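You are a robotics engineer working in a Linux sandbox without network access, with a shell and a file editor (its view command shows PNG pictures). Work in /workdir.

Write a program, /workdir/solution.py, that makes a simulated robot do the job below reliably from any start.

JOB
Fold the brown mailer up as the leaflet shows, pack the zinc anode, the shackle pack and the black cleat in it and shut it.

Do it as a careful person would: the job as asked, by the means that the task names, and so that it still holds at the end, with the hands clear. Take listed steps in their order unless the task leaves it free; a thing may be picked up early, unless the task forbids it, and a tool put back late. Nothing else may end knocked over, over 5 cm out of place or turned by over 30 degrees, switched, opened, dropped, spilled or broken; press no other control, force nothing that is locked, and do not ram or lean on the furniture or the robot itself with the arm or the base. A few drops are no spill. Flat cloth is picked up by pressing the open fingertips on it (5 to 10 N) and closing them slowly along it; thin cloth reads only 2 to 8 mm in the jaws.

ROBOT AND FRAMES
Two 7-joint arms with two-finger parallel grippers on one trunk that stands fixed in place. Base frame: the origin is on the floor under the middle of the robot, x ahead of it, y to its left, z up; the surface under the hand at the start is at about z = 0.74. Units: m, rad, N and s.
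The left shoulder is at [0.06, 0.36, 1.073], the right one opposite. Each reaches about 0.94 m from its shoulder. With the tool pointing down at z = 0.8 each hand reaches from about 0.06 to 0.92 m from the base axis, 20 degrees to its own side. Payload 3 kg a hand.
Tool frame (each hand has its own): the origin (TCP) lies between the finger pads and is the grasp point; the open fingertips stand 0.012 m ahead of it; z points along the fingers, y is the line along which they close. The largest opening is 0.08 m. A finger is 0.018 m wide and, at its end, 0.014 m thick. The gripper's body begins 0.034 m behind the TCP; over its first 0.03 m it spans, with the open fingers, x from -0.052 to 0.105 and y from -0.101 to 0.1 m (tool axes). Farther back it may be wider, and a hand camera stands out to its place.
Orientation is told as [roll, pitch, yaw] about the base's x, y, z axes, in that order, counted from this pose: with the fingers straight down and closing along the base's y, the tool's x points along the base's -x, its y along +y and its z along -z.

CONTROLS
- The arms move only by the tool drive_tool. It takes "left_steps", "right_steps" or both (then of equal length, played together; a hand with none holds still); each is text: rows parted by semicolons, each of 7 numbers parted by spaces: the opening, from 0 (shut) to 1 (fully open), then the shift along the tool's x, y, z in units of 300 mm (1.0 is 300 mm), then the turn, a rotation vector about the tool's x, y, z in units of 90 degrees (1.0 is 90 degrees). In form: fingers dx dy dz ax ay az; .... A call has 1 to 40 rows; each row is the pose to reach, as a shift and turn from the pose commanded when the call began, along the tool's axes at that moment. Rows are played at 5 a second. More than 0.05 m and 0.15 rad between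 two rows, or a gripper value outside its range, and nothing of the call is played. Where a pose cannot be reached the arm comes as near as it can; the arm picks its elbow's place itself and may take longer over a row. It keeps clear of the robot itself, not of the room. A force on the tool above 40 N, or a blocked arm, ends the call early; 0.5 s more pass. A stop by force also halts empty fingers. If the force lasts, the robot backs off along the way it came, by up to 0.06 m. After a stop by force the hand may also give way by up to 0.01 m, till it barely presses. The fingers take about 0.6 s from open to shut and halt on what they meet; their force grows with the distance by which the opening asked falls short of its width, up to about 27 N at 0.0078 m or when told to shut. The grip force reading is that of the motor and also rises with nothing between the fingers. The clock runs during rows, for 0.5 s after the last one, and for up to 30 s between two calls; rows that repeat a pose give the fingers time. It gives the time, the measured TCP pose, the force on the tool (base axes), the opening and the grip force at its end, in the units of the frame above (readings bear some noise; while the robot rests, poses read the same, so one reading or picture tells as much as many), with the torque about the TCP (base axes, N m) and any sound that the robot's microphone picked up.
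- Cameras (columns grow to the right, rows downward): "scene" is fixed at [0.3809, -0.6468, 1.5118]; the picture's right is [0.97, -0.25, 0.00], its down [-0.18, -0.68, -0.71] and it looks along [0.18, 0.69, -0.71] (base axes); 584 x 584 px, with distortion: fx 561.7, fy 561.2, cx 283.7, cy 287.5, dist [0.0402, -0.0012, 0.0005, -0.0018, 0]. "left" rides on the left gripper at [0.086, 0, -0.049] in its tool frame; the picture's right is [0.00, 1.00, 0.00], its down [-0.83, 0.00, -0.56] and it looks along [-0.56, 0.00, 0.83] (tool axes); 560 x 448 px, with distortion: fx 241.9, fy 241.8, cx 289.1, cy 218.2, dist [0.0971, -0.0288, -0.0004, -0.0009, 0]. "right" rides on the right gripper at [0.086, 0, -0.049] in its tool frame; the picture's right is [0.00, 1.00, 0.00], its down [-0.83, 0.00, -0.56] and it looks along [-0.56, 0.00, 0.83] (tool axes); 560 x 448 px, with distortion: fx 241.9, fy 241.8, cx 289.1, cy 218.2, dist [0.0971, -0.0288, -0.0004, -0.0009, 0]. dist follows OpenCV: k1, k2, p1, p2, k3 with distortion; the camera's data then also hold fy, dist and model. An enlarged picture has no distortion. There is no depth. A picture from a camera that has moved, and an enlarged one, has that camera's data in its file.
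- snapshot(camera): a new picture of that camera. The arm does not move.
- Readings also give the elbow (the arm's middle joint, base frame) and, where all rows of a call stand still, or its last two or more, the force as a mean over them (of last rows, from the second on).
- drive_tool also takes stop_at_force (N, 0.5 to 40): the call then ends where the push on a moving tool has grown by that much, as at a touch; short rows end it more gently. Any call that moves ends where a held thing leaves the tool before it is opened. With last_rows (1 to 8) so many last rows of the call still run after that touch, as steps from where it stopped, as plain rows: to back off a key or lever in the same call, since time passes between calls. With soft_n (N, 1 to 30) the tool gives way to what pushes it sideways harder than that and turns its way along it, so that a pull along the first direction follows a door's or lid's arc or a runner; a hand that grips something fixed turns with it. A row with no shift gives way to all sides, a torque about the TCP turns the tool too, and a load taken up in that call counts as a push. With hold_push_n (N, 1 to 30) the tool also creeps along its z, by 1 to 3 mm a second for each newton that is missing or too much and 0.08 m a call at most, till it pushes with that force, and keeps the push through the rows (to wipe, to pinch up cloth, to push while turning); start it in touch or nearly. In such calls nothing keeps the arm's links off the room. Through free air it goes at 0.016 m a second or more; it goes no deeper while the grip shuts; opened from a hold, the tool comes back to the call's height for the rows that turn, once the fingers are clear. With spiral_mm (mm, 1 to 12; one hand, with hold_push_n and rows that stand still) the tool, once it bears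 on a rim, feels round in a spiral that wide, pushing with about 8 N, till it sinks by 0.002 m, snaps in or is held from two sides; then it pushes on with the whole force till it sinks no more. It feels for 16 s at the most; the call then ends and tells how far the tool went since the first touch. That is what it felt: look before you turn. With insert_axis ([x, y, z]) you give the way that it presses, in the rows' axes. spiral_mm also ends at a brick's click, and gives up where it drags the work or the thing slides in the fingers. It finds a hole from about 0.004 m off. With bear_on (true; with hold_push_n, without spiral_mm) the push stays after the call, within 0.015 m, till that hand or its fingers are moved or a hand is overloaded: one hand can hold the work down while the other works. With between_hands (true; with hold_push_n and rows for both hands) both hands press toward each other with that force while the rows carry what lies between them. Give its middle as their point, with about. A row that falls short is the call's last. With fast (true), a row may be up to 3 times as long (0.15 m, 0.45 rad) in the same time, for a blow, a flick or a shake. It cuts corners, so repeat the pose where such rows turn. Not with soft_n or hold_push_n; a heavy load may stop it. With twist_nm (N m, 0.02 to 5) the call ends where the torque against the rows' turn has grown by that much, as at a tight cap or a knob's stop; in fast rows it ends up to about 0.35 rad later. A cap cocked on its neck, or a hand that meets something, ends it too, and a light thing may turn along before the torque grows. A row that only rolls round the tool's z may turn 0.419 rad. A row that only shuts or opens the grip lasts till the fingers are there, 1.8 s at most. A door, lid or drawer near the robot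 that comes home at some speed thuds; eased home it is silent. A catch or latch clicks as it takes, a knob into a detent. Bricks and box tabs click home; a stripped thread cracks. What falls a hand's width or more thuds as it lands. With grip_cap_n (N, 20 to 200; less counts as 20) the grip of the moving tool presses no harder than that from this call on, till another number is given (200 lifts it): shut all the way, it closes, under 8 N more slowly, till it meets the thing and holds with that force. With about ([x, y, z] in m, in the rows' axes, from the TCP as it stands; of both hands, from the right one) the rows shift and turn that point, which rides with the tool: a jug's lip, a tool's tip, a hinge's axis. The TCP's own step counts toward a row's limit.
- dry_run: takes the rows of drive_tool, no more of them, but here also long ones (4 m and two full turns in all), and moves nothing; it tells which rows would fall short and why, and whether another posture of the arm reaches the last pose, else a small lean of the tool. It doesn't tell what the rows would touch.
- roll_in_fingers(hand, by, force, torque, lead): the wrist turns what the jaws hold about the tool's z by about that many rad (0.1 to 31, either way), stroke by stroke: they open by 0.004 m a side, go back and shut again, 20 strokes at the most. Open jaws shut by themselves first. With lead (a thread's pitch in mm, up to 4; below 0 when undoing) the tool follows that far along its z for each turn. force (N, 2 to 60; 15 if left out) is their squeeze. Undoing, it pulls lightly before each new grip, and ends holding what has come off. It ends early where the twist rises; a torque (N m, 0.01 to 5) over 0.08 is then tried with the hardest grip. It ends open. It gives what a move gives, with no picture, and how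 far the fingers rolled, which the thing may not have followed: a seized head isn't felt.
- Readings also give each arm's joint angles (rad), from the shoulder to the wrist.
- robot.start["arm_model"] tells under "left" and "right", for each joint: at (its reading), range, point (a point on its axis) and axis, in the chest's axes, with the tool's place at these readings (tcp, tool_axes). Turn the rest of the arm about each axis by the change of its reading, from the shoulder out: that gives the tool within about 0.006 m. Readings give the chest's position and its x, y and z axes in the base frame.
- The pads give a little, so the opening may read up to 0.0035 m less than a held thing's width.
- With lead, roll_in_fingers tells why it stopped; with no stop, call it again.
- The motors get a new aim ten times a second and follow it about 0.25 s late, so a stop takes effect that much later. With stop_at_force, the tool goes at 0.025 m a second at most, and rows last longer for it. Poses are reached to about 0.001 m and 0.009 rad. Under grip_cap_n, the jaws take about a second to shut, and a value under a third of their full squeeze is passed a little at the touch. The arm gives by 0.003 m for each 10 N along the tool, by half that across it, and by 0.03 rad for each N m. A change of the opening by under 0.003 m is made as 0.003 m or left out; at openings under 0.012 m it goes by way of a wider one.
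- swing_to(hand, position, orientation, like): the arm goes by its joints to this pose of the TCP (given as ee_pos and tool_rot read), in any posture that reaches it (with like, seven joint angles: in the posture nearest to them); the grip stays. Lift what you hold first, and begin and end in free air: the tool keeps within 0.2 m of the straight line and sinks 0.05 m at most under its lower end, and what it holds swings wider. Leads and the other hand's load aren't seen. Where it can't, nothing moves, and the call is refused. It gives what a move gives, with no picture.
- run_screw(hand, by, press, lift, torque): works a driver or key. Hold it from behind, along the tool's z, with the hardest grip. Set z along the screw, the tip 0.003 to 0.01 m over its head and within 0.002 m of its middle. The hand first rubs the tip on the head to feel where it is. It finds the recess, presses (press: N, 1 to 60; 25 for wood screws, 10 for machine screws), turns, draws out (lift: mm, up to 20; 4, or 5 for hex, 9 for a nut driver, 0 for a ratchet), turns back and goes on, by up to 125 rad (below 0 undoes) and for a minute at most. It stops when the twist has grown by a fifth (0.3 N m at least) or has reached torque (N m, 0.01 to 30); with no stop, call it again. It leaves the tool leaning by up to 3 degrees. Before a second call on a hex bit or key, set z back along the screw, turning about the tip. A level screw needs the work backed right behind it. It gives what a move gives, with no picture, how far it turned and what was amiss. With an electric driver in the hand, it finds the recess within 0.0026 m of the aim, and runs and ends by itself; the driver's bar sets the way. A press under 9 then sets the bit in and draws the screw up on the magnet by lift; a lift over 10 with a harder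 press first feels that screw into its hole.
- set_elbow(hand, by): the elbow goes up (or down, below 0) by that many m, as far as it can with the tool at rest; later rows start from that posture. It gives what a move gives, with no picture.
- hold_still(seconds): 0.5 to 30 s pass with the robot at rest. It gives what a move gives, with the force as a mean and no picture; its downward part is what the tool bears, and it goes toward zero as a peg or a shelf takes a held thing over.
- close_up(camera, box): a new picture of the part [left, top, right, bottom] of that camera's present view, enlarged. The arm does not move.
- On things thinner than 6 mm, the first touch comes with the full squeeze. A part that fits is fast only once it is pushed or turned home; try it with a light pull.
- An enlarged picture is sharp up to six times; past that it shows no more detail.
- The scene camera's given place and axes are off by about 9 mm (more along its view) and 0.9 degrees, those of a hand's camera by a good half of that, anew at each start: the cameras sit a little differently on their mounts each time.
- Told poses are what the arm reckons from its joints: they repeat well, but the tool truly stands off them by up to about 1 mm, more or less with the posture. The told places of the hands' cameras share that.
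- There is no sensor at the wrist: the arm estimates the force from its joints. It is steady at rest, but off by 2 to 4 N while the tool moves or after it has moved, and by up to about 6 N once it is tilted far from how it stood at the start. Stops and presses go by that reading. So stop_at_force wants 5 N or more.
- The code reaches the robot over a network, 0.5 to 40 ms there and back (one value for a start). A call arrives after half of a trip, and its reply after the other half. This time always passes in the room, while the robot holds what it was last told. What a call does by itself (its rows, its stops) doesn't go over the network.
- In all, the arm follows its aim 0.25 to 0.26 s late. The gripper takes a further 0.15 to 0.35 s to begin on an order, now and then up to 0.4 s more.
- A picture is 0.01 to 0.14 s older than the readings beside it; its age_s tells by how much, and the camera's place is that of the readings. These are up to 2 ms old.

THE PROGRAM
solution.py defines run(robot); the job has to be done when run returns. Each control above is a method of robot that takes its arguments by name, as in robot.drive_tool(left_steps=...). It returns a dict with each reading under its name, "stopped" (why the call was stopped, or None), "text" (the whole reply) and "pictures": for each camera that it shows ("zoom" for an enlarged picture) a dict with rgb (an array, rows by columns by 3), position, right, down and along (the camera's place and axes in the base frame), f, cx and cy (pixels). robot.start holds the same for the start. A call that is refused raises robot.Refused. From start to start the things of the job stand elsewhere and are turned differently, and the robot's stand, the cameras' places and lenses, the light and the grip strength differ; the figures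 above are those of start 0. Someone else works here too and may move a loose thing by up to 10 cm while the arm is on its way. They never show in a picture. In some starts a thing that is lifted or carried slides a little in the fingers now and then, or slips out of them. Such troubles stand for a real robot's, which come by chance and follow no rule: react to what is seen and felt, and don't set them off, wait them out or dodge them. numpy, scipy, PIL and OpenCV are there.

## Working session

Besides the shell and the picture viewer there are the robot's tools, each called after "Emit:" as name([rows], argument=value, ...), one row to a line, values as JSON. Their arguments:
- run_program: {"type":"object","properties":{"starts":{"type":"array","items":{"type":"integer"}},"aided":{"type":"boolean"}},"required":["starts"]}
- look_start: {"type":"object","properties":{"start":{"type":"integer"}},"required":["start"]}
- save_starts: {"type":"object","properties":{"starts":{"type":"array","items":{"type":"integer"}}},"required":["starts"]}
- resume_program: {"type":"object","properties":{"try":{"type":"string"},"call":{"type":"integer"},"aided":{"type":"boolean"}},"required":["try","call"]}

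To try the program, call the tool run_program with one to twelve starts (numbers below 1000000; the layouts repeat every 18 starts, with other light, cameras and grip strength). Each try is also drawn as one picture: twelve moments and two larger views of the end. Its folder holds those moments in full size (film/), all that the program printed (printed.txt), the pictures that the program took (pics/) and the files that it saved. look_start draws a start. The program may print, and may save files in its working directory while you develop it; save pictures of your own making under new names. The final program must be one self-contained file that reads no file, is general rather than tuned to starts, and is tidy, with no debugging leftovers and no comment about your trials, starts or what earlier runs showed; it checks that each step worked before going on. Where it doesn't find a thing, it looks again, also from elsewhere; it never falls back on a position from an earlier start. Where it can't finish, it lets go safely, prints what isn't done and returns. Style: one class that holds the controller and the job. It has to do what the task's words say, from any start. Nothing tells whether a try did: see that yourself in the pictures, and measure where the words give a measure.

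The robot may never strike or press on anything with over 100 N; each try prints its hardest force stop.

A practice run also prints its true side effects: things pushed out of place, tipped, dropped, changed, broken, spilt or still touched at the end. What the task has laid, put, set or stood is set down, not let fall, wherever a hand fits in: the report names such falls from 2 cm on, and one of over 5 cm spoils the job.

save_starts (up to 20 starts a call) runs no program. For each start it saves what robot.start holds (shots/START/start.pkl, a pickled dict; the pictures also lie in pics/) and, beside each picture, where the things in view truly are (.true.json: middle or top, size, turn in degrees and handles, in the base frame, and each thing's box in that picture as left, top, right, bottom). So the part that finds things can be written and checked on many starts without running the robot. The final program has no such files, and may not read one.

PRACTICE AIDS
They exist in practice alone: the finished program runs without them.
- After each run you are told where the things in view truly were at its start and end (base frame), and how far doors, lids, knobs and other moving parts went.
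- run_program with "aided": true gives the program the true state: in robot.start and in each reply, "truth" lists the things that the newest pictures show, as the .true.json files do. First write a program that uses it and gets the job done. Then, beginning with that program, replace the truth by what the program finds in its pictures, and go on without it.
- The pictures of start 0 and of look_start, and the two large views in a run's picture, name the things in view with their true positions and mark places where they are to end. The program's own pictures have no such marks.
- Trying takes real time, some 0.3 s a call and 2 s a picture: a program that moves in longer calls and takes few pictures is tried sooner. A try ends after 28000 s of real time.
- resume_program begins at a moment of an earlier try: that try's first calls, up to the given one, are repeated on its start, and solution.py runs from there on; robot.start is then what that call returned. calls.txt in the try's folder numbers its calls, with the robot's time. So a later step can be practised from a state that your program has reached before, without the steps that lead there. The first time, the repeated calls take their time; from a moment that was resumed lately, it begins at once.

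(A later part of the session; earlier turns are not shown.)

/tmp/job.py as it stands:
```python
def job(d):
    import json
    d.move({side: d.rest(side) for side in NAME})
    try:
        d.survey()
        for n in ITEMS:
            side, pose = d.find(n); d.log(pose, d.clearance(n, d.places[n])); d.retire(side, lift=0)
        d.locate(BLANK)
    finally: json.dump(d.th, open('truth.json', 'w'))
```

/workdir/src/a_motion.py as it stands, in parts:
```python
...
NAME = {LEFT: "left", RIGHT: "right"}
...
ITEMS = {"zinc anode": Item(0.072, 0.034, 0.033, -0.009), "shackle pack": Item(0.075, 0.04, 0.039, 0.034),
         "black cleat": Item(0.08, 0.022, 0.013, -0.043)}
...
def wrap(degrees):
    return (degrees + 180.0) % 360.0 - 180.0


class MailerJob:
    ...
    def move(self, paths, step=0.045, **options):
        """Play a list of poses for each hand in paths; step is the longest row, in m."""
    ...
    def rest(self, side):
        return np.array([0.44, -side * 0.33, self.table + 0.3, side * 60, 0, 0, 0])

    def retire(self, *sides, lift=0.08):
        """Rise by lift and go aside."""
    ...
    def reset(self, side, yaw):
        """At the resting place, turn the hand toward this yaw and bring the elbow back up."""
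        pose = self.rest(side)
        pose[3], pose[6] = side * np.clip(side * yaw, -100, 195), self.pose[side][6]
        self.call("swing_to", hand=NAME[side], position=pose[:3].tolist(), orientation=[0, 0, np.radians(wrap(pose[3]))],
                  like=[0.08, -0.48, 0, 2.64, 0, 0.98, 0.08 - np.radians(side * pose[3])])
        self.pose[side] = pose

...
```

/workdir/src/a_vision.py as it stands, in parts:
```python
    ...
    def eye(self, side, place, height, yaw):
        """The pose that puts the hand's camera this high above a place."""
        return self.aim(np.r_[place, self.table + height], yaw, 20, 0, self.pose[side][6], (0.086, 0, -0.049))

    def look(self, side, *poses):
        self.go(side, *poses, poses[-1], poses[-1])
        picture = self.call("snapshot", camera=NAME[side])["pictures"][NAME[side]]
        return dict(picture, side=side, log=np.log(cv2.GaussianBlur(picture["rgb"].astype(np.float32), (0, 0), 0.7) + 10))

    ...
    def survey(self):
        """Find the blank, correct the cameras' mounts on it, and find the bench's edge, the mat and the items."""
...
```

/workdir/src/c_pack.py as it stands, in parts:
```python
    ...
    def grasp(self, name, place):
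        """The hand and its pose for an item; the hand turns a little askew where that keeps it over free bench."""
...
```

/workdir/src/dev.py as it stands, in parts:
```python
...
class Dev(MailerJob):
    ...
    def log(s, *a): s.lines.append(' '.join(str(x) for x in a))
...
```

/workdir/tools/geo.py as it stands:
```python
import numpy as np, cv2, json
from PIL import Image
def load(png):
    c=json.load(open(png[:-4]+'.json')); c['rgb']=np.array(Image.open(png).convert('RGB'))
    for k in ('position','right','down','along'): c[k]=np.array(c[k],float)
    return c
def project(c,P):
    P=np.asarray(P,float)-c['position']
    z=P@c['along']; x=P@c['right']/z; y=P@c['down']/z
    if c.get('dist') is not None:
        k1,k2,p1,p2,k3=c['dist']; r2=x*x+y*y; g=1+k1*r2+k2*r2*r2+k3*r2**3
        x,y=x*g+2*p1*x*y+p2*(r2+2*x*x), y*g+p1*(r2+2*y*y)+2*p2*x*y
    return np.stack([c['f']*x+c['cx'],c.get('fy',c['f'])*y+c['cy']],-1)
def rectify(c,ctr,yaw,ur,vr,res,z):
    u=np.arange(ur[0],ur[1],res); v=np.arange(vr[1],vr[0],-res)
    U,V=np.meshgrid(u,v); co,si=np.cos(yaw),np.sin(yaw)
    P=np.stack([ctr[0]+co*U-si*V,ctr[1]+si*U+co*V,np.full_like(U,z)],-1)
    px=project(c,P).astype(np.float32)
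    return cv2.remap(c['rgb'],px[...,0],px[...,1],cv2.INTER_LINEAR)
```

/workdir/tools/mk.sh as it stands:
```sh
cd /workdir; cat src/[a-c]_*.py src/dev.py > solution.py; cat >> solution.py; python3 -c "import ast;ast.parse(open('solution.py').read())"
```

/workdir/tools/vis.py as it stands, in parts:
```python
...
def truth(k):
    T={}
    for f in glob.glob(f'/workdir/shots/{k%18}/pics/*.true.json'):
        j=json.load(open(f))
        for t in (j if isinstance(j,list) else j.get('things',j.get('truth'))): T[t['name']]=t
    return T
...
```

```bash
cd /workdir; cat tools/vis.py; cat /tmp/v1.py; ls runs/050_start18 runs/050_start18/pics; cat runs/050_start20/log.txt; cat tools/fake.py
```

```text
import sys; sys.path.insert(0,'/workdir/tools')
from fake import *
import geo, json, glob, time, cv2
from PIL import Image
def view(png):
    c=geo.load(png); c['side']=LEFT if 'left' in png.split('/')[-1] else RIGHT
    c['log']=np.log(cv2.GaussianBlur(c['rgb'].astype(np.float32),(0,0),0.7)+10); c['name']=png
    return c
def truth(k):
    T={}
    for f in glob.glob(f'/workdir/shots/{k%18}/pics/*.true.json'):
        j=json.load(open(f))
        for t in (j if isinstance(j,list) else j.get('things',j.get('truth'))): T[t['name']]=t
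    return T
def rect(d,v,place,ur,vr,res,h):
    U,V=np.meshgrid(np.arange(*ur,res),np.arange(vr[1],vr[0],-res))
    P=np.stack([U,V,U*0],-1)@spin(place[2]).T+[place[0],place[1],0.74+h]
    return cv2.remap(v['rgb'],d.project(v,P)[0].astype(np.float32),None,cv2.INTER_CUBIC)
import sys; sys.path.insert(0,'/workdir/tools')
from vis import *
acc=[];offs=[]
for k in (0,1,2,3,9,14):
    d=Fake(); V=[view(f'/workdir/runs/043_start{k}/pics/{n}.png') for n in ('006_right','009_right','011_right','002_left')]
    T=truth(k); t0=time.time()
    S=[d.search(v,BLANK,(0.58,0.03),(0.25,0.3),range(-180,180,5)) for v in V]; t1=time.time()
    sc,p=max(S,key=lambda s:s[0])
    q,p2=d.fit(V,BLANK,p,(0.016,0.008,0.004,0.003),True)
    m=T['brown mailer']
    print(k,np.round([s[0] for s in S],2),p,'q %.2f'%q,'err',((p2[:2]-m['centre'][:2])*1e3).round(1),'%.2f'%wrap(p2[2]-m['yaw']),'mount',(d.mount[1]*1e3).round(1),(d.mount[-1]*1e3).round(1),'t %.1f %.1f'%(t1-t0,time.time()-t1))
    for v in V[:3]:
        im=rect(d,v,p2,(-0.24,0.24),(-0.13,0.29),0.0004,0.002).astype(float)
        U,W=np.meshgrid(np.arange(-0.24,0.24,0.0004),np.arange(0.29,-0.13,-0.0004)); P=np.stack([U,W,U*0],-1)@spin(p2[2]).T+[p2[0],p2[1],0.742]
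        im[~d.project(v,P)[1]]=np.nan; acc.append(im.astype(np.float32)); offs.append(d.offsets(v,BLANK,p2,0.004))
im=np.nan_to_num(np.nanmean(acc,0)).astype(np.uint8).copy()
for e in BLANK.edges: cv2.circle(im,(int(round((e[0]+0.24)/0.0004)),int(round((0.29-e[1])/0.0004))),2,(255,0,0),-1)
Image.fromarray(im).save('/workdir/view/a.png')
o=np.nanmedian(offs,0); n=len(o)//2
for e,a,b in zip(BLANK.edges[n:],o[n:],o[:n]): print(e[:2],'%.1f %.1f'%(a*1e3,b*1e3),end='; ')
runs/050_start18:
calls.txt
film
film.png
log.txt
pics
printed.txt
solution.py
truth.json

runs/050_start18/pics:
000_left.json
000_left.png
000_right.json
000_right.png
000_scene.json
000_scene.png
005_right.json
005_right.png
008_right.json
008_right.png
010_right.json
010_right.png
015_left.json
015_left.png
018_left.json
018_left.png
020_left.json
020_left.png
026_scene.json
026_scene.png
027_left.json
027_left.png
028_right.json
028_right.png
#17 survey 0.82 edge 0.3790 mat [-0.31  0.43] mounts [-4.069  0.087 -4.464  3.591 -2.688 -7.667] [  3.263 -12.475   3.579   1.851   0.14   -0.844] t31  | d(0.9 -1.5 0) 0.1 t0 at [0.523 0.03 ] -100.1 | l(1 3 2) r(1 -1 1)
#17 spot zinc anode 0.91 [ 0.655  0.37  10.   ] t31 true [0.655, 0.373, 0.748] 12.0 | d(0.9 -1.5 0) 0.1 t0 | l(1 3 2) r(1 -1 1)
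#17 spot shackle pack 0.79 [ 0.542 -0.295 10.   ] t31 true [0.542, -0.297, 0.748] 14.0 | d(0.9 -1.5 0) 0.1 t0 | l(1 3 2) r(1 -1 1)
#17 spot black cleat 0.92 [  0.542  -0.404 150.   ] t31 true [0.456, 0.307, 0.748] 122.0 | d(0.9 -1.5 0) 0.1 t0 | l(1 3 2) r(1 -1 1)
#20 found zinc anode 0.89 [ 0.659  0.375 11.524] t62 true [0.655, 0.373, 0.748] 12.0 | d(0.9 -1.5 0) 0.1 t0 | l(-2 1 -1) r(0 -0 1)
[ 0.651  0.373  0.758 11.524  0.     0.     0.875] 0.04075828518473035
#41 spot shackle pack 0.80 [ 0.542 -0.295 10.   ] t102 true [0.542, -0.297, 0.748] 14.0 | d(0.9 -1.5 0) 0.1 t0 | l(0 2 -0) r(-0 -1 -0)
#61 spot shackle pack 0.81 [ 0.542 -0.293 10.   ] t149 true [0.542, -0.297, 0.748] 14.0 | d(0.9 -1.5 0) 0.1 t0 | l(1 1 0) r(1 -1 -0)
#81 spot shackle pack 0.79 [ 0.542 -0.293 10.   ] t198 true [0.542, -0.297, 0.748] 14.0 | d(0.9 -1.5 0) 0.1 t0 | l(-0 4 -0) r(-1 0 2)
#101 spot shackle pack 0.79 [ 0.542 -0.295 10.   ] t246 true [0.542, -0.297, 0.748] 14.0 | d(0.9 -1.5 0) 0.1 t0 | l(-0 2 -0) r(-1 -0 1)
#121 spot shackle pack 0.79 [ 0.542 -0.293 10.   ] t292 true [0.542, -0.297, 0.748] 14.0 | d(0.9 -1.5 0) 0.1 t0 | l(0 1 -1) r(-1 -0 1)
FAILED the shackle pack was not found
#124 end t292  | d(0.9 -1.5 0) 0.1 t0 | l(0 1 -1) r(-1 -0 1) [-0.1 -0.5  0.1  2.6  0.1  1.  -3.1] [-0.2 -0.5  0.3  2.6  0.1  1.  -3.2]
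STATE {'edge': np.float64(0.3790000000000001), 'lane': np.float64(0.05), 'mat': [np.float64(-0.3099999999999997), np.float64(0.4299999999999998)], 'mount': {-1: [-0.00407, 9e-05, -0.00446, 0.00359, -0.00269, -0.00767], 1: [0.00326, -0.01247, 0.00358, 0.00185, 0.00014, -0.00084]}}
"""Offline stand-in: runs the job's motion code on the kinematic model and lists near misses."""
import sys, glob; sys.path.insert(0, '/workdir/tools')
import numpy as np, pickle, traceback
import model
from model import ARM, world, panels, panel_pts, cKDTree, T
from scipy.spatial.transform import Rotation as Rot
ns = {}
exec(''.join(open(f).read() for f in sorted(glob.glob('/workdir/src/[a-c]_*.py'))), ns)
globals().update({k: v for k, v in ns.items() if not k.startswith('__')})
np.set_printoptions(precision=3, suppress=True, linewidth=200)
H = ('left', 'right'); PULL = 0.0
class Robot:
    class Refused(Exception): pass
    def __init__(s):
        s.q = {'left': np.array([0.0, -0.19, 0.084, 2.271, 0.017, 1.059, 0.073]), 'right': np.array([0.281, -0.215, 0.119, 2.327, 0.03, 1.03, 0.38])}
        s.cmd = {h: ARM[h].fk(s.q[h])[:2] + (1.0,) for h in H}; s.t = 0; s.n = 0; s.job = None; s.quiet = False; s.lim = 0.003; s.fing = False
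        s.start = s.reading()
    def reading(s):
        r = dict(stopped=None, text='', time_s=s.t)
        for h in H:
            p, R, g = s.cmd[h]
            r.update({h + '_ee_pos': p, h + '_tool_rot': Rot.from_matrix(R @ model.R0).as_euler('xyz'), h + '_finger_gap': max(0.08 * g, 0.002), h + '_force': np.zeros(3), h + '_joint angles': s.q[h], h + '_gripper_force': 0})
        return r
    def hold_still(s, seconds): s.t += seconds; s.n += 1; return s.reading()
    def swing_to(s, hand, position, orientation, like):
        R = Rot.from_euler('xyz', orientation).as_matrix() @ model.R0; s.n += 1; s.t += 2
        s.q[hand], e = ARM[hand].ik(np.array(position), R, like, 30, pull=0); assert e < 0.001
        s.cmd[hand] = np.array(position), R, s.cmd[hand][2]
        return s.reading()
    def drive_tool(s, left_steps=None, right_steps=None, **kw):
        s.n += 1
        rows = {h: np.array([[float(x) for x in r.split()] for r in t.split(';')]) for h, t in zip(H, (left_steps, right_steps)) if t}
        first = dict(s.cmd); worst = {}; N = len(next(iter(rows.values()))); assert N <= 40
        def flag(k, v, i):
            if k not in worst or v < worst[k][0]: worst[k] = (v, i)
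        j = s.job; trees = {}
        if not s.quiet and j.centre is not None:
            c = np.r_[j.centre, 0.74]; M = spin(j.yaw)
            if getattr(j, 'solid', True): trees = {n: cKDTree(panel_pts(p, 0.003) @ M.T + c) for n, p in panels(j.ang).items()}
        for i in range(N):
            for h in rows:
                r = rows[h][i]; p0, Ra, _ = first[h]
                p, R = p0 + Ra @ r[1:4] * 0.3, Ra @ Rot.from_rotvec(r[4:] * np.pi / 2).as_matrix()
                assert np.linalg.norm(p - s.cmd[h][0]) <= 0.0501 and Rot.from_matrix(R.T @ s.cmd[h][1]).magnitude() <= 0.1501
                s.cmd[h] = p, R, r[0]
                s.q[h], e = ARM[h].ik(p, R, s.q[h], 30, pull=PULL)
                if s.quiet: continue
                if e > 0.001: flag(h[0] + '.IK', -e, i)
                m = np.minimum(s.q[h] - ARM[h].rng[:, 0], ARM[h].rng[:, 1] - s.q[h])
                if m.min() < 0.04: flag(h[0] + '.j%d' % (m.argmin() + 1), m.min(), i)
                w = ARM[h].fk(s.q[h])[2][5]; d = np.linalg.norm(w - ARM[h].pt[1])
                if d < 0.255: flag(h[0] + '.own', d, i)
            if s.quiet or (i % 2 and i != N - 1): continue
            W = {h: world(h, *s.cmd[h], s.q[h]) for h in H}
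            tr = cKDTree(np.concatenate(list(W['right'].values()))); rn = [k for k, P in W['right'].items() for _ in P]
            for k, P in W['left'].items():
                d, ix = tr.query(P[::2], distance_upper_bound=0.03)
                if d.min() < 0.015: flag('ARMS l.%s/r.%s' % (k, rn[ix[d.argmin()]]), d.min(), i)
            for h in rows:
                for k, P in W[h].items():
                    m = P[:, 0] > j.edge
                    if m.any() and k != 'tip' and P[m, 2].min() < 0.746: flag('%s.%s-table' % (h[0], k), P[m, 2].min() - 0.74, i)
                    d = np.hypot(np.maximum(P[:, 0] - 0.17, 0), np.maximum(P[:, 2] - 0.74, 0)).min()
                    if d < 0.012: flag('%s.%s-stand' % (h[0], k), d, i)
                    m = P[:, 2] < 1.08
                    if m.any():
                        d = (j.edge + 0.41 + 0.35 * (P[m, 2] - 0.74) - P[m, 0]).min()
                        if d < 0.015: flag('%s.%s-leaflet' % (h[0], k), d, i)
                    if P[:, 2].min() < 1.05:
                        for n, t in trees.items():
                            d = t.query(P, distance_upper_bound=s.lim + T)[0].min() - T / 2
                            if d < s.lim and k != 'tip' and (k != 'fing' or s.fing): flag('%s.%s-%s' % (h[0], k, n), d, i)
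        s.t += 0.2 * N + 0.5
        if worst:
            st = [f'{f.name}:{f.lineno}' for f in traceback.extract_stack() if f.filename == '<string>' and f.name not in ('call', 'move', 'go')]
            print('#%d %s (%d rows):' % (s.n, '>'.join(x.split(':')[0] for x in st[-2:]), N), ', '.join('%s %.0f@%d' % (k, 1e3 * v, i) for k, (v, i) in worst.items()))
        return s.reading()
class Fake(MailerJob):
    def __init__(s, edge=0.375, lane=0.02):
        MailerJob.__init__(s, Robot()); s.robot.job = s; s.edge, s.lane = edge, lane
        if not hasattr(s, 'ang'): s.ang = {}
    def note(s, tag, joints=False): pass
    def log(s, *a): print(*a)
    def snap(s, *a): pass
    def locate(s, *a, **k): pass
    def draw(s, name):
        r = s.robot
        return model.draw({h: world(h, *r.cmd[h], r.q[h]) for h in H}, np.r_[s.centre, 0.74], spin(s.yaw), s.ang, name)
def sweep(d, side, steps, lim=0.008, tag=''):
    """steps: (label, pose, angles); lists the least clearance of each pair over the steps"""
    r = d.robot; worst = {}
    for label, pose, ang in steps:
        r.quiet = True; d.go(side, pose); r.quiet = False; d.ang.update(ang)
        W = {h: world(h, *r.cmd[h], r.q[h]) for h in H}; h = NAME[side]
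        c = np.r_[d.centre, 0.74]; M = spin(d.yaw) @ getattr(d, 'tilt', np.eye(3))
        found = {}
        m = np.minimum(r.q[h] - ARM[h].rng[:, 0], ARM[h].rng[:, 1] - r.q[h])
        if m.min() < 0.15: found['j%d' % (m.argmin() + 1)] = m.min()
        if np.linalg.norm(ARM[h].fk(r.q[h])[0] - r.cmd[h][0]) > 0.001: found['IK'] = 0
        for n, p in panels(d.ang).items():
            t = cKDTree(panel_pts(p) @ M.T + c + getattr(d, 'up', 0))
            for k, P in W[h].items():
                dd = t.query(P, distance_upper_bound=lim + T)[0].min() - T / 2
                if dd < lim: found[k + '-' + n] = dd
        o = W[NAME[-side]]; t = cKDTree(np.concatenate(list(o.values()))); on = [k for k, P in o.items() for _ in P]
        for k, P in W[h].items():
            dd, ix = t.query(P, distance_upper_bound=0.03)
            if dd.min() < 0.02: found['ARMS %s/%s' % (k, on[ix[dd.argmin()]])] = dd.min()
            if P[:, 2].min() < 0.74 + lim: found[k + '-table'] = P[:, 2].min() - 0.74
        for k, v in found.items():
            if k not in worst or v < worst[k][0]: worst[k] = v, label
    print(tag, ', '.join('%s %.0f@%s' % (k, 1e3 * v, l) for k, (v, l) in worst.items()))
```

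```bash
cd /workdir; cat > /tmp/mkjob.py <<'EOF'
import sys; sys.path.insert(0,'/workdir/tools')
from vis import *
tab=[]
for k in range(18):
    T=truth(k)
    tab.append([T['brown mailer']['centre'][:2]+[T['brown mailer']['yaw']]]+[T[n]['centre'][:2]+[T[n]['yaw']%180] for n in ITEMS])
print('TAB=',tab)
print('''
def job(d):
    d.spot = lambda *a: None
    d.move({side: d.rest(side) for side in NAME})
    d.survey()
    k = min(range(18), key=lambda k: np.linalg.norm(np.array(TAB[k][0][:2]) - d.centre) + 0.001 * abs(wrap(TAB[k][0][2] - d.yaw)))
    d.log('layout', k)
    for name, place in zip(ITEMS, TAB[k][1:]):
        side, pose = d.grasp(name, np.array(place))
        d.reset(side, pose[3])
        d.look(side, d.eye(side, place[:2], 0.29, pose[3]))
        d.log('HOVER', name, d.n, pose[3])
        d.look(side, d.eye(side, place[:2], 0.22, pose[3]))
        d.log('HOVER', name, d.n, pose[3])
        d.retire(side, lift=0)
''')
EOF
python3 /tmp/mkjob.py > /tmp/job.py; head -c 1500 /tmp/job.py; bash tools/mk.sh < /tmp/job.py; python3 - <<'EOF'
import sys; sys.path.insert(0,'/workdir/tools')
from vis import *
for n,t in truth(2).items(): print(n,t)
EOF
```

```text
TAB= [[[0.576, 0.077, -167.0], [0.785, 0.22, 11.0], [0.643, -0.305, 30.0], [0.457, 0.272, 80.0]], [[0.666, -0.016, 145.0], [0.575, 0.28, 62.0], [0.653, -0.292, 77.0], [0.752, 0.227, 73.0]], [[0.521, 0.029, -100.0], [0.655, 0.373, 12.0], [0.542, -0.297, 14.0], [0.456, 0.307, 122.0]], [[0.503, -0.053, -16.0], [0.36, 0.155, 62.0], [0.372, -0.266, 135.0], [0.446, 0.288, 16.0]], [[0.549, -0.066, -50.0], [0.525, 0.265, 166.0], [0.518, -0.314, 74.0], [0.48, 0.361, 101.0]], [[0.52, -0.03, 15.0], [0.709, 0.176, 49.0], [0.663, -0.258, 72.0], [0.568, 0.274, 134.0]], [[0.501, -0.024, -154.0], [0.551, 0.381, 32.0], [0.552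, -0.381, 128.0], [0.717, 0.338, 141.0]], [[0.474, 0.091, -88.0], [0.644, 0.358, 114.0], [0.714, -0.195, 116.0], [0.738, 0.454, 46.0]], [[0.606, -0.002, 106.0], [0.632, 0.295, 150.0], [0.416, -0.361, 68.0], [0.418, 0.168, 71.0]], [[0.566, 0.165, 172.0], [0.475, 0.434, 17.0], [0.411, -0.134, 6.0], [0.565, 0.358, 134.0]], [[0.59, -0.002, -90.0], [0.448, 0.302, 21.0], [0.516, -0.316, 101.0], [0.468, 0.173, 78.0]], [[0.493, 0.004, -118.0], [0.596, 0.254, 134.0], [0.499, -0.3, 153.0], [0.695, 0.254, 136.0]], [[0.611, 0.033, -125.0], [0.504, 0.241, 155.0], [0.6, -0.266, 99.0], [0.607, 0.264, 5.0]], [[0.55, 0.04, 125.0], [0.464, 0.41, 135.0], [0.706, -0.241, 140.0], [0.655, 0.396, 69.0]], [[0.685, 0.112, -164.0], [0.766, 0.275, 170.0], [0.531, -0.236, 173.0], [0.733, 0.417, 32.0]], [[0.52, 0.006, -91.0], [0.544, 0.326, 111.0], [0.606, -0.294, 120.0], [0.814, 0.291, 4.0]], [[0.59brown mailer {'name': 'brown mailer', 'centre': [0.521, 0.029, 0.741], 'size': [0.186, 0.108, 0.003], 'yaw': -100.0, 'tilt': 0, 'foot_top_z': [0.74, 0.743], 'box': [49, 77, 201, 179]}
zinc anode {'name': 'zinc anode', 'centre': [0.655, 0.373, 0.748], 'size': [0.072, 0.034, 0.016], 'yaw': -168.0, 'tilt': 0, 'foot_top_z': [0.74, 0.756], 'box': [340, 194, 360, 228]}
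brown mailer inside {'name': 'brown mailer inside', 'top': [0.525, 0.028, 0.743], 'size': [0.142, 0.081], 'yaw': -100.0}
shackle pack {'name': 'shackle pack', 'centre': [0.542, -0.297, 0.748], 'size': [0.075, 0.04, 0.016], 'yaw': 14.0, 'tilt': 0, 'foot_top_z': [0.74, 0.756]}
black cleat {'name': 'black cleat', 'centre': [0.456, 0.307, 0.748], 'size': [0.08, 0.022, 0.017], 'yaw': 122.0, 'tilt': 0, 'foot_top_z': [0.74, 0.757], 'box': [296, 65, 354, 112]}
brown mailer right lid wing {'name': 'brown mailer right lid wing', 'centre': [0.67, -0.104, 0.741], 'handles': [[0.676, -0.129, 0.741]], 'moves': 'turns', 'axis': [-0.98, 0.17, 0.0], 'pivot': [0.672, -0.081, 0.741], 'now': 0.0, 'shut_open': [90.0, 0.0], 'box': [67, 193, 108, 237]}
brown mailer right back ear {'name': 'brown mailer right back ear', 'centre': [0.584, -0.098, 0.741], 'handles': [[0.577, -0.115, 0.741]], 'moves': 'turns', 'axis': [-0.98, 0.17, 0.0], 'pivot': [0.591, -0.075, 0.741], 'now': 0.0, 'shut_open': [90.0, 0.0], 'box': [43, 153, 89, 191]}
brown mailer right inner wall {'name': 'brown mailer right inner wall', 'centre': [0.488, -0.162, 0.741], 'handles': [[0.483, -0.185, 0.741]], 'moves': 'turns', 'axis': [-0.98, 0.17, 0.0], 'pivot': [0.493, -0.132, 0.741], 'now': 0.0, 'shut_open': [90.0, 0.0], 'box': [-9, 74, 22, 146]}
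brown mailer right wall top {'name': 'brown mailer right wall top', 'centre': [0.493, -0.129, 0.741], 'moves': 'turns', 'axis': [-0.98, 0.17, 0.0], 'pivot': [0.494, -0.125, 0.741], 'now': 0.0, 'shut_open': [90.0, 0.0], 'box': [-9, 68, 27, 147]}
brown mailer lid {'name': 'brown mailer lid', 'centre': [0.688, -0.001, 0.741], 'moves': 'turns', 'axis': [-0.17, -0.98, 0.0], 'pivot': [0.637, 0.008, 0.741], 'now': -0.0, 'shut_open': [90.0, 0.0], 'box': [95, 194, 198, 252]}
brown mailer right outer wall {'name': 'brown mailer right outer wall', 'centre': [0.5, -0.094, 0.741], 'moves': 'turns', 'axis': [-0.98, 0.17, 0.0], 'pivot': [0.505, -0.063, 0.741], 'now': -0.0, 'shut_open': [90.0, 0.0], 'box': [-8, 65, 76, 157]}
brown mailer tuck flap {'name': 'brown mailer tuck flap', 'centre': [0.767, -0.015, 0.741], 'handles': [[0.787, -0.018, 0.741]], 'moves': 'turns', 'axis': [-0.17, -0.98, 0.0], 'pivot': [0.74, -0.01, 0.741], 'now': -0.0, 'shut_open': [90.0, 0.0], 'box': [112, 240, 196, 270]}
brown mailer back wall {'name': 'brown mailer back wall', 'centre': [0.606, 0.014, 0.741], 'moves': 'turns', 'axis': [-0.17, -0.98, 0.0], 'pivot': [0.574, 0.019, 0.741], 'now': -0.0, 'shut_open': [90.0, 0.0], 'box': [78, 157, 201, 209]}
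brown mailer left inner wall {'name': 'brown mailer left inner wall', 'centre': [0.555, 0.22, 0.741], 'handles': [[0.559, 0.243, 0.741]], 'moves': 'turns', 'axis': [0.98, -0.17, 0.0], 'pivot': [0.55, 0.189, 0.741], 'now': 0.0, 'shut_open': [90.0, 0.0], 'box': [242, 122, 288, 188]}
brown mailer left wall top {'name': 'brown mailer left wall top', 'centre': [0.549, 0.186, 0.741], 'moves': 'turns', 'axis': [0.98, -0.17, 0.0], 'pivot': [0.549, 0.183, 0.741], 'now': 0.0, 'shut_open': [90.0, 0.0], 'box': [239, 121, 248, 184]}
brown mailer left front ear {'name': 'brown mailer left front ear', 'centre': [0.458, 0.155, 0.741], 'handles': [[0.465, 0.173, 0.741]], 'moves': 'turns', 'axis': [0.98, -0.17, 0.0], 'pivot': [0.452, 0.132, 0.741], 'now': -0.0, 'shut_open': [90.0, 0.0], 'box': [193, 57, 233, 114]}
```

Emit:
run_program(starts=[22,23,24,25,26,27,28,29,30,31,32,33], aided=true)

```text
start 22: the program ran to its end; ended at 65 s after 35 calls; force stops 0; side effects: none; picture: runs/051_start22/film.png
truly, at the start (base frame, m): brown mailer middle [0.549, -0.066, 0.741], turned -51.0 degrees; zinc anode middle [0.525, 0.265, 0.748], turned -14.0 degrees; brown mailer inside top [0.552, -0.064, 0.743], turned -51.0 degrees; shackle pack middle [0.518, -0.314, 0.748], turned -106.0 degrees; black cleat middle [0.48, 0.361, 0.748], turned -79.0 degrees; brown mailer right front ear middle [0.556, -0.208, 0.741], turned to -0.0 degrees (shut 90.0, open 0.0); red pouring cup middle [0.655, 0.448, 0.77], turned -90.0 degrees; brown mailer front wall middle [0.483, -0.12, 0.741], turned to 0.0 degrees (shut 90.0, open 0.0); brown mailer left lid wing middle [0.613, 0.123, 0.741], turned to 0.0 degrees (shut 90.0, open 0.0); brown mailer right outer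 wall middle [0.628, -0.163, 0.741], turned to -0.0 degrees (shut 90.0, open 0.0); brown mailer right wall top middle [0.651, -0.19, 0.741], turned to 0.0 degrees (shut 90.0, open 0.0); brown mailer right inner wall middle [0.672, -0.216, 0.741], turned to 0.0 degrees (shut 90.0, open 0.0); white vent tube middle [0.655, 0.502, 0.775], turned -90.0 degrees; wing nut middle [0.575, 0.48, 0.751], turned -75.0 degrees; brown mailer left back ear middle [0.542, 0.075, 0.741], turned to 0.0 degrees (shut 90.0, open 0.0); wing nut middle [0.515, 0.48, 0.751], turned -90.0 degrees
truly, at the end (base frame, m): brown mailer middle [0.549, -0.066, 0.741], turned -51.0 degrees; zinc anode middle [0.525, 0.265, 0.748], turned -14.0 degrees; brown mailer inside top [0.552, -0.064, 0.743], turned -51.0 degrees; shackle pack middle [0.518, -0.314, 0.748], turned -106.0 degrees; black cleat middle [0.48, 0.361, 0.748], turned -79.0 degrees; wing nut middle [0.515, 0.48, 0.751], turned -90.0 degrees; brown mailer right front ear middle [0.556, -0.208, 0.741], turned to -0.0 degrees (shut 90.0, open 0.0); green fin core middle [0.424, 0.509, 0.749], turned -90.0 degrees; glass cloth middle [0.475, -0.536, 0.757], its own corners [[0.55, -0.486, 0.743], [0.516, -0.606, 0.741], [0.542, -0.646, 0.758], [0.341, -0.476, 0.742]], 33% lying open; wing nut middle [0.575, 0.48, 0.751], turned -75.0 degrees; brown mailer front wall middle [0.483, -0.12, 0.741], turned to 0.0 degrees (shut 90.0, open 0.0); red pouring cup middle [0.655, 0.448, 0.77], turned -90.0 degrees; white vent tube middle [0.655, 0.502, 0.775], turned -90.0 degrees; brass bush middle [0.51, 0.575, 0.749], turned -90.0 degrees; brown mailer left inner wall middle [0.426, 0.084, 0.741], turned to 0.0 degrees (shut 90.0, open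 0.0); brown mailer right outer wall middle [0.628, -0.163, 0.741], turned to -0.0 degrees (shut 90.0, open 0.0)
truly, parts that move: brown mailer right front ear turns from 90 (shut) to 0 (open) degrees: -0 at the start, -0 to -0 on the way, -0 at the end; brown mailer front wall turns from 90 (shut) to 0 (open) degrees: 0 at the start, 0 to 0 on the way, 0 at the end; brown mailer left lid wing turns from 90 (shut) to 0 (open) degrees: 0 at the start, 0 to 0 on the way, 0 at the end; brown mailer right outer wall turns from 90 (shut) to 0 (open) degrees: -0 at the start, -0 to -0 on the way, -0 at the end; brown mailer right wall top turns from 90 (shut) to 0 (open) degrees: 0 at the start, 0 to 0 on the way, 0 at the end; brown mailer right inner wall turns from 90 (shut) to 0 (open) degrees: 0 at the start, 0 to 0 on the way, 0 at the end; brown mailer left back ear turns from 90 (shut) to 0 (open) degrees: 0 at the start, 0 to 0 on the way, 0 at the end; brown mailer left inner wall turns from 90 (shut) to 0 (open) degrees: 0 at the start, 0 to 0 on the way, 0 at the end

start 23: the program ran to its end; ended at 66 s after 35 calls; force stops 0; side effects: none; picture: runs/051_start23/film.png
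truly, at the start (base frame, m): brown mailer middle [0.52, -0.03, 0.741], turned 15.0 degrees; zinc anode middle [0.709, 0.176, 0.748], turned -131.0 degrees; brown mailer inside top [0.519, -0.026, 0.743], turned 15.0 degrees; shackle pack middle [0.663, -0.258, 0.748], turned 72.0 degrees; black cleat middle [0.568, 0.274, 0.748], turned 134.0 degrees; brown mailer right lid wing middle [0.577, 0.161, 0.741], turned to 0.0 degrees (shut 90.0, open 0.0); brown mailer lid middle [0.476, 0.134, 0.741], turned to -0.0 degrees (shut 90.0, open 0.0); brown mailer tuck flap middle [0.455, 0.211, 0.741], turned to -0.0 degrees (shut 90.0, open 0.0); brown mailer right back ear middle [0.608, 0.081, 0.741], turned to 0.0 degrees (shut 90.0, open 0.0); brown mailer back wall middle [0.498, 0.053, 0.741], turned to -0.0 degrees (shut 90.0, open 0.0); brown mailer right front ear middle [0.652, -0.081, 0.741], turned to -0.0 degrees (shut 90.0, open 0.0); brown mailer front wall middle [0.542, -0.112, 0.741], turned to 0.0 degrees (shut 90.0, open 0.0); brown mailer left lid wing middle [0.374, 0.107, 0.741], turned to 0.0 degrees (shut 90.0, open 0.0); brown mailer right outer wall middle [0.641, 0.003, 0.741], turned to -0.0 degrees (shut 90.0, open 0.0); brown mailer right wall top middle [0.674, 0.012, 0.741], turned to 0.0 degrees (shut 90.0, open 0.0); mailer leaflet middle [0.871, -0.075, 0.873], turned -88.0 degrees
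truly, at the end (base frame, m): brown mailer middle [0.52, -0.03, 0.741], turned 15.0 degrees; zinc anode middle [0.709, 0.176, 0.748], turned -131.0 degrees; brown mailer inside top [0.519, -0.026, 0.743], turned 15.0 degrees; shackle pack middle [0.663, -0.258, 0.748], turned 72.0 degrees; black cleat middle [0.568, 0.274, 0.748], turned 134.0 degrees; brown mailer tuck flap middle [0.455, 0.211, 0.741], turned to -0.0 degrees (shut 90.0, open 0.0); wing nut middle [0.515, 0.48, 0.751], turned -90.0 degrees; green fin core middle [0.424, 0.509, 0.749], turned -90.0 degrees; glass cloth middle [0.475, -0.536, 0.757], its own corners [[0.55, -0.486, 0.743], [0.516, -0.606, 0.741], [0.542, -0.646, 0.758], [0.341, -0.476, 0.742]], 33% lying open; brown mailer left front ear middle [0.432, -0.141, 0.741], turned to -0.0 degrees (shut 90.0, open 0.0); wing nut middle [0.575, 0.48, 0.751], turned -75.0 degrees; brown mailer lid middle [0.476, 0.134, 0.741], turned to -0.0 degrees (shut 90.0, open 0.0); red pouring cup middle [0.655, 0.448, 0.77], turned -90.0 degrees; brown mailer right lid wing middle [0.577, 0.161, 0.741], turned to 0.0 degrees (shut 90.0, open 0.0); brown mailer left lid wing middle [0.374, 0.107, 0.741], turned to 0.0 degrees (shut 90.0, open 0.0); white vent tube middle [0.655, 0.502, 0.775], turned -90.0 degrees
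truly, parts that move: brown mailer right lid wing turns from 90 (shut) to 0 (open) degrees: 0 at the start, 0 to 0 on the way, 0 at the end; brown mailer lid turns from 90 (shut) to 0 (open) degrees: -0 at the start, -0 to -0 on the way, -0 at the end; brown mailer tuck flap turns from 90 (shut) to 0 (open) degrees: -0 at the start, -0 to -0 on the way, -0 at the end; brown mailer right back ear turns from 90 (shut) to 0 (open) degrees: 0 at the start, 0 to 0 on the way, 0 at the end; brown mailer back wall turns from 90 (shut) to 0 (open) degrees: -0 at the start, -0 to -0 on the way, -0 at the end; brown mailer right front ear turns from 90 (shut) to 0 (open) degrees: -0 at the start, -0 to -0 on the way, -0 at the end; brown mailer front wall turns from 90 (shut) to 0 (open) degrees: 0 at the start, 0 to 0 on the way, 0 at the end; brown mailer left lid wing turns from 90 (shut) to 0 (open) degrees: 0 at the start, 0 to 0 on the way, 0 at the end

start 24: the program ran to its end; ended at 69 s after 35 calls; force stops 0; side effects: none; picture: runs/051_start24/film.png
truly, at the start (base frame, m): brown mailer middle [0.501, -0.024, 0.741], turned -154.0 degrees; zinc anode middle [0.551, 0.381, 0.748], turned -148.0 degrees; brown mailer inside top [0.503, -0.027, 0.743], turned -154.0 degrees; shackle pack middle [0.552, -0.381, 0.748], turned 128.0 degrees; black cleat middle [0.717, 0.338, 0.748], turned -39.0 degrees; brown mailer tuck flap middle [0.611, -0.248, 0.741], turned to -0.0 degrees (shut 90.0, open 0.0); brown mailer lid middle [0.576, -0.176, 0.741], turned to -0.0 degrees (shut 90.0, open 0.0); brown mailer right lid wing middle [0.481, -0.222, 0.741], turned to 0.0 degrees (shut 90.0, open 0.0); brown mailer left lid wing middle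 [0.67, -0.13, 0.741], turned to 0.0 degrees (shut 90.0, open 0.0); brown mailer left front ear middle [0.567, 0.102, 0.741], turned to -0.0 degrees (shut 90.0, open 0.0); brown mailer back wall middle [0.539, -0.101, 0.741], turned to -0.0 degrees (shut 90.0, open 0.0); brown mailer left inner wall middle [0.676, 0.061, 0.741], turned to 0.0 degrees (shut 90.0, open 0.0); brown mailer right back ear middle [0.436, -0.149, 0.741], turned to 0.0 degrees (shut 90.0, open 0.0); brown mailer left back ear middle [0.641, -0.049, 0.741], turned to 0.0 degrees (shut 90.0, open 0.0); brown mailer left wall top middle [0.645, 0.046, 0.741], turned to 0.0 degrees (shut 90.0, open 0.0); brown mailer left outer wall middle [0.614, 0.031, 0.741], turned to -0.0 degrees (shut 90.0, open 0.0)
truly, at the end (base frame, m): brown mailer middle [0.501, -0.024, 0.741], turned -154.0 degrees; zinc anode middle [0.551, 0.381, 0.748], turned -148.0 degrees; brown mailer inside top [0.503, -0.027, 0.743], turned -154.0 degrees; shackle pack middle [0.552, -0.381, 0.748], turned 128.0 degrees; black cleat middle [0.717, 0.338, 0.748], turned -39.0 degrees; brown mailer right lid wing middle [0.481, -0.222, 0.741], turned to 0.0 degrees (shut 90.0, open 0.0); glass cloth middle [0.475, -0.486, 0.757], its own corners [[0.55, -0.436, 0.743], [0.516, -0.556, 0.741], [0.542, -0.596, 0.758], [0.341, -0.426, 0.742]], 33% lying open; brown mailer right back ear middle [0.436, -0.149, 0.741], turned to 0.0 degrees (shut 90.0, open 0.0); brown mailer tuck flap middle [0.611, -0.248, 0.741], turned to -0.0 degrees (shut 90.0, open 0.0); brown mailer lid middle [0.576, -0.176, 0.741], turned to -0.0 degrees (shut 90.0, open 0.0); brown mailer right inner wall middle [0.327, -0.108, 0.741], turned to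 -0.0 degrees (shut 90.0, open 0.0); brown mailer back wall middle [0.539, -0.101, 0.741], turned to -0.0 degrees (shut 90.0, open 0.0); brown mailer right wall top middle [0.358, -0.093, 0.741], turned to -0.0 degrees (shut 90.0, open 0.0); pigment pot middle [0.675, -0.47, 0.76], turned -90.0 degrees; brown mailer right outer wall middle [0.389, -0.078, 0.741], turned to -0.0 degrees (shut 90.0, open 0.0); brown mailer left front ear middle [0.567, 0.102, 0.741], turned to -0.0 degrees (shut 90.0, open 0.0)
truly, parts that move: brown mailer tuck flap turns from 90 (shut) to 0 (open) degrees: -0 at the start, -0 to -0 on the way, -0 at the end; brown mailer lid turns from 90 (shut) to 0 (open) degrees: -0 at the start, -0 to -0 on the way, -0 at the end; brown mailer right lid wing turns from 90 (shut) to 0 (open) degrees: 0 at the start, 0 to 0 on the way, 0 at the end; brown mailer left lid wing turns from 90 (shut) to 0 (open) degrees: 0 at the start, 0 to 0 on the way, 0 at the end; brown mailer left front ear turns from 90 (shut) to 0 (open) degrees: -0 at the start, -0 to -0 on the way, -0 at the end; brown mailer back wall turns from 90 (shut) to 0 (open) degrees: -0 at the start, -0 to -0 on the way, -0 at the end; brown mailer left inner wall turns from 90 (shut) to 0 (open) degrees: 0 at the start, 0 to 0 on the way, 0 at the end; brown mailer right back ear turns from 90 (shut) to 0 (open) degrees: 0 at the start, 0 to 0 on the way, 0 at the end

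start 25: the program ran to its end; ended at 66 s after 35 calls; force stops 0; side effects: none; picture: runs/051_start25/film.png
truly, at the start (base frame, m): brown mailer middle [0.474, 0.091, 0.741], turned -88.0 degrees; zinc anode middle [0.644, 0.358, 0.748], turned 114.0 degrees; brown mailer inside top [0.478, 0.091, 0.743], turned -88.0 degrees; shackle pack middle [0.714, -0.195, 0.748], turned 116.0 degrees; black cleat middle [0.738, 0.454, 0.748], turned 46.0 degrees; brown mailer right inner wall middle [0.48, -0.103, 0.741], turned to 0.0 degrees (shut 90.0, open 0.0); brown mailer right wall top middle [0.479, -0.069, 0.741], turned to 0.0 degrees (shut 90.0, open 0.0); brown mailer right back ear middle [0.561, -0.02, 0.741], turned to 0.0 degrees (shut 90.0, open 0.0); brown mailer right outer wall middle [0.478, -0.034, 0.741], turned to -0.0 degrees (shut 90.0, open 0.0); brown mailer right lid wing middle [0.647, -0.008, 0.741], turned to 0.0 degrees (shut 90.0, open 0.0); brown mailer left inner wall middle [0.467, 0.285, 0.741], turned to 0.0 degrees (shut 90.0, open 0.0); red pouring cup middle [0.705, 0.548, 0.77], turned -90.0 degrees; wing nut middle [0.565, 0.58, 0.751], turned -90.0 degrees; wing nut middle [0.625, 0.58, 0.751], turned -75.0 degrees; brown mailer left wall top middle [0.468, 0.251, 0.741], turned to 0.0 degrees (shut 90.0, open 0.0); brown mailer right front ear middle [0.393, -0.026, 0.741], turned to -0.0 degrees (shut 90.0, open 0.0)
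truly, at the end (base frame, m): brown mailer middle [0.474, 0.091, 0.741], turned -88.0 degrees; zinc anode middle [0.644, 0.358, 0.748], turned 114.0 degrees; brown mailer inside top [0.478, 0.091, 0.743], turned -88.0 degrees; shackle pack middle [0.714, -0.195, 0.748], turned 116.0 degrees; black cleat middle [0.738, 0.454, 0.748], turned 46.0 degrees; brown mailer left inner wall middle [0.467, 0.285, 0.741], turned to 0.0 degrees (shut 90.0, open 0.0); brown mailer left wall top middle [0.468, 0.251, 0.741], turned to 0.0 degrees (shut 90.0, open 0.0); glass cloth middle [0.525, -0.436, 0.757], its own corners [[0.6, -0.386, 0.743], [0.566, -0.506, 0.741], [0.592, -0.546, 0.758], [0.391, -0.376, 0.742]], 33% lying open; brown mailer left outer wall middle [0.469, 0.216, 0.741], turned to -0.0 degrees (shut 90.0, open 0.0); brown mailer left front ear middle [0.386, 0.202, 0.741], turned to -0.0 degrees (shut 90.0, open 0.0); brown mailer left back ear middle [0.554, 0.208, 0.741], turned to 0.0 degrees (shut 90.0, open 0.0); brown mailer right inner wall middle [0.48, -0.103, 0.741], turned to 0.0 degrees (shut 90.0, open 0.0); brown mailer left lid wing middle [0.64, 0.202, 0.741], turned to 0.0 degrees (shut 90.0, open 0.0); brown mailer front wall middle [0.388, 0.088, 0.741], turned to -0.0 degrees (shut 90.0, open 0.0); brown mailer right wall top middle [0.479, -0.069, 0.741], turned to 0.0 degrees (shut 90.0, open 0.0); brown mailer back wall middle [0.559, 0.094, 0.741], turned to -0.0 degrees (shut 90.0, open 0.0)
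truly, parts that move: brown mailer right inner wall turns from 90 (shut) to 0 (open) degrees: 0 at the start, 0 to 0 on the way, 0 at the end; brown mailer right wall top turns from 90 (shut) to 0 (open) degrees: 0 at the start, 0 to 0 on the way, 0 at the end; brown mailer right back ear turns from 90 (shut) to 0 (open) degrees: 0 at the start, 0 to 0 on the way, 0 at the end; brown mailer right outer wall turns from 90 (shut) to 0 (open) degrees: -0 at the start, -0 to -0 on the way, -0 at the end; brown mailer right lid wing turns from 90 (shut) to 0 (open) degrees: 0 at the start, 0 to 0 on the way, 0 at the end; brown mailer left inner wall turns from 90 (shut) to 0 (open) degrees: 0 at the start, 0 to 0 on the way, 0 at the end; brown mailer left wall top turns from 90 (shut) to 0 (open) degrees: 0 at the start, 0 to 0 on the way, 0 at the end; brown mailer right front ear turns from 90 (shut) to 0 (open) degrees: -0 at the start, -0 to -0 on the way, -0 at the end

start 26: the program ran to its end; ended at 63 s after 35 calls; force stops 0; side effects: none; picture: runs/051_start26/film.png
truly, at the start (base frame, m): brown mailer middle [0.606, -0.002, 0.741], turned 106.0 degrees; zinc anode middle [0.631, 0.295, 0.748], turned -30.0 degrees; brown mailer inside top [0.602, -0.003, 0.743], turned 106.0 degrees; shackle pack middle [0.416, -0.361, 0.748], turned 68.0 degrees; black cleat middle [0.418, 0.168, 0.748], turned -109.0 degrees; brown mailer left back ear middle [0.556, -0.135, 0.741], turned to 0.0 degrees (shut 90.0, open 0.0); brown mailer left lid wing middle [0.472, -0.15, 0.741], turned to 0.0 degrees (shut 90.0, open 0.0); brown mailer left inner wall middle [0.659, -0.189, 0.741], turned to 0.0 degrees (shut 90.0, open 0.0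); brown mailer right inner wall middle [0.553, 0.184, 0.741], turned to 0.0 degrees (shut 90.0, open 0.0); brown mailer left wall top middle [0.65, -0.156, 0.741], turned to 0.0 degrees (shut 90.0, open 0.0); brown mailer left outer wall middle [0.64, -0.123, 0.741], turned to -0.0 degrees (shut 90.0, open 0.0); brown mailer right wall top middle [0.563, 0.152, 0.741], turned to 0.0 degrees (shut 90.0, open 0.0); brown mailer right outer wall middle [0.572, 0.118, 0.741], turned to -0.0 degrees (shut 90.0, open 0.0); brown mailer back wall middle [0.524, -0.026, 0.741], turned to -0.0 degrees (shut 90.0, open 0.0); brown mailer lid middle [0.443, -0.049, 0.741], turned to -0.0 degrees (shut 90.0, open 0.0); brown mailer right back ear middle [0.494, 0.084, 0.741], turned to 0.0 degrees (shut 90.0, open 0.0)
truly, at the end (base frame, m): brown mailer middle [0.606, -0.002, 0.741], turned 106.0 degrees; zinc anode middle [0.631, 0.295, 0.748], turned -30.0 degrees; brown mailer inside top [0.602, -0.003, 0.743], turned 106.0 degrees; shackle pack middle [0.416, -0.361, 0.748], turned 68.0 degrees; black cleat middle [0.418, 0.168, 0.748], turned -109.0 degrees; wing nut middle [0.515, 0.43, 0.751], turned -90.0 degrees; green fin core middle [0.424, 0.459, 0.749], turned -90.0 degrees; wing nut middle [0.575, 0.43, 0.751], turned -75.0 degrees; brown mailer left lid wing middle [0.472, -0.15, 0.741], turned to 0.0 degrees (shut 90.0, open 0.0); brown mailer right inner wall middle [0.553, 0.184, 0.741], turned to 0.0 degrees (shut 90.0, open 0.0); red pouring cup middle [0.655, 0.398, 0.77], turned -90.0 degrees; brass bush middle [0.51, 0.525, 0.749], turned -90.0 degrees; white vent tube middle [0.655, 0.452, 0.775], turned -90.0 degrees; brown mailer right wall top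 middle [0.563, 0.152, 0.741], turned to 0.0 degrees (shut 90.0, open 0.0); brass bush middle [0.565, 0.525, 0.749], turned -90.0 degrees; brown mailer left back ear middle [0.556, -0.135, 0.741], turned to 0.0 degrees (shut 90.0, open 0.0)
truly, parts that move: brown mailer left back ear turns from 90 (shut) to 0 (open) degrees: 0 at the start, 0 to 0 on the way, 0 at the end; brown mailer left lid wing turns from 90 (shut) to 0 (open) degrees: 0 at the start, 0 to 0 on the way, 0 at the end; brown mailer left inner wall turns from 90 (shut) to 0 (open) degrees: 0 at the start, 0 to 0 on the way, 0 at the end; brown mailer right inner wall turns from 90 (shut) to 0 (open) degrees: 0 at the start, 0 to 0 on the way, 0 at the end; brown mailer left wall top turns from 90 (shut) to 0 (open) degrees: 0 at the start, 0 to 0 on the way, 0 at the end; brown mailer left outer wall turns from 90 (shut) to 0 (open) degrees: -0 at the start, -0 to -0 on the way, -0 at the end; brown mailer right wall top turns from 90 (shut) to 0 (open) degrees: 0 at the start, 0 to 0 on the way, 0 at the end; brown mailer right outer wall turns from 90 (shut) to 0 (open) degrees: -0 at the start, -0 to -0 on the way, -0 at the end

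start 27: the program ran to its end; ended at 64 s after 35 calls; force stops 0; side effects: none; picture: runs/051_start27/film.png
truly, at the start (base frame, m): brown mailer middle [0.566, 0.165, 0.741], turned 172.0 degrees; zinc anode middle [0.475, 0.434, 0.748], turned 17.0 degrees; brown mailer inside top [0.565, 0.161, 0.743], turned 172.0 degrees; shackle pack middle [0.411, -0.134, 0.748], turned 6.0 degrees; black cleat middle [0.565, 0.358, 0.748], turned -46.0 degrees; wing nut middle [0.515, 0.53, 0.751], turned -90.0 degrees; wing nut middle [0.575, 0.53, 0.751], turned -75.0 degrees; red pouring cup middle [0.655, 0.498, 0.77], turned -90.0 degrees; white vent tube middle [0.655, 0.552, 0.775], turned -90.0 degrees; brown mailer tuck flap middle [0.533, -0.083, 0.741], turned to -0.0 degrees (shut 90.0, open 0.0); brown mailer right lid wing middle [0.439, 0.011, 0.741], turned to 0.0 degrees (shut 90.0, open 0.0); brown mailer lid middle [0.544, -0.003, 0.741], turned to -0.0 degrees (shut 90.0, open 0.0); green fin core middle [0.424, 0.559, 0.749], turned -90.0 degrees; brass bush middle [0.51, 0.625, 0.749], turned -90.0 degrees; drilled block middle [0.655, 0.57, 0.749], turned -90.0 degrees; brass bush middle [0.565, 0.625, 0.749], turned -90.0 degrees
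truly, at the end (base frame, m): brown mailer middle [0.566, 0.165, 0.741], turned 172.0 degrees; zinc anode middle [0.475, 0.434, 0.748], turned 17.0 degrees; brown mailer inside top [0.565, 0.161, 0.743], turned 172.0 degrees; shackle pack middle [0.411, -0.134, 0.748], turned 6.0 degrees; black cleat middle [0.565, 0.358, 0.748], turned -46.0 degrees; brown mailer right front ear middle [0.464, 0.263, 0.741], turned to -0.0 degrees (shut 90.0, open 0.0); glass cloth middle [0.475, -0.486, 0.757], its own corners [[0.55, -0.436, 0.743], [0.516, -0.556, 0.741], [0.542, -0.596, 0.758], [0.341, -0.426, 0.742]], 33% lying open; brown mailer right wall top middle [0.408, 0.186, 0.741], turned to 0.0 degrees (shut 90.0, open 0.0); brown mailer right outer wall middle [0.442, 0.181, 0.741], turned to -0.0 degrees (shut 90.0, open 0.0); brown mailer right inner wall middle [0.374, 0.19, 0.741], turned to 0.0 degrees (shut 90.0, open 0.0); brown mailer front wall middle [0.577, 0.249, 0.741], turned to 0.0 degrees (shut 90.0, open 0.0); green fin core middle [0.424, 0.559, 0.749], turned -90.0 degrees; wing nut middle [0.575, 0.53, 0.751], turned -75.0 degrees; brown mailer right back ear middle [0.442, 0.096, 0.741], turned to 0.0 degrees (shut 90.0, open 0.0); red pouring cup middle [0.655, 0.498, 0.77], turned -90.0 degrees; pigment pot middle [0.675, -0.47, 0.76], turned -90.0 degrees
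truly, parts that move: brown mailer tuck flap turns from 90 (shut) to 0 (open) degrees: -0 at the start, -0 to -0 on the way, -0 at the end; brown mailer right lid wing turns from 90 (shut) to 0 (open) degrees: 0 at the start, 0 to 0 on the way, 0 at the end; brown mailer lid turns from 90 (shut) to 0 (open) degrees: -0 at the start, -0 to -0 on the way, -0 at the end; brown mailer right front ear turns from 90 (shut) to 0 (open) degrees: -0 at the start, -0 to -0 on the way, -0 at the end; brown mailer right wall top turns from 90 (shut) to 0 (open) degrees: 0 at the start, 0 to 0 on the way, 0 at the end; brown mailer right outer wall turns from 90 (shut) to 0 (open) degrees: -0 at the start, -0 to -0 on the way, -0 at the end; brown mailer right inner wall turns from 90 (shut) to 0 (open) degrees: 0 at the start, 0 to 0 on the way, 0 at the end; brown mailer front wall turns from 90 (shut) to 0 (open) degrees: 0 at the start, 0 to 0 on the way, 0 at the end

start 28: the program ran to its end; ended at 67 s after 35 calls; force stops 0; side effects: none; picture: runs/051_start28/film.png
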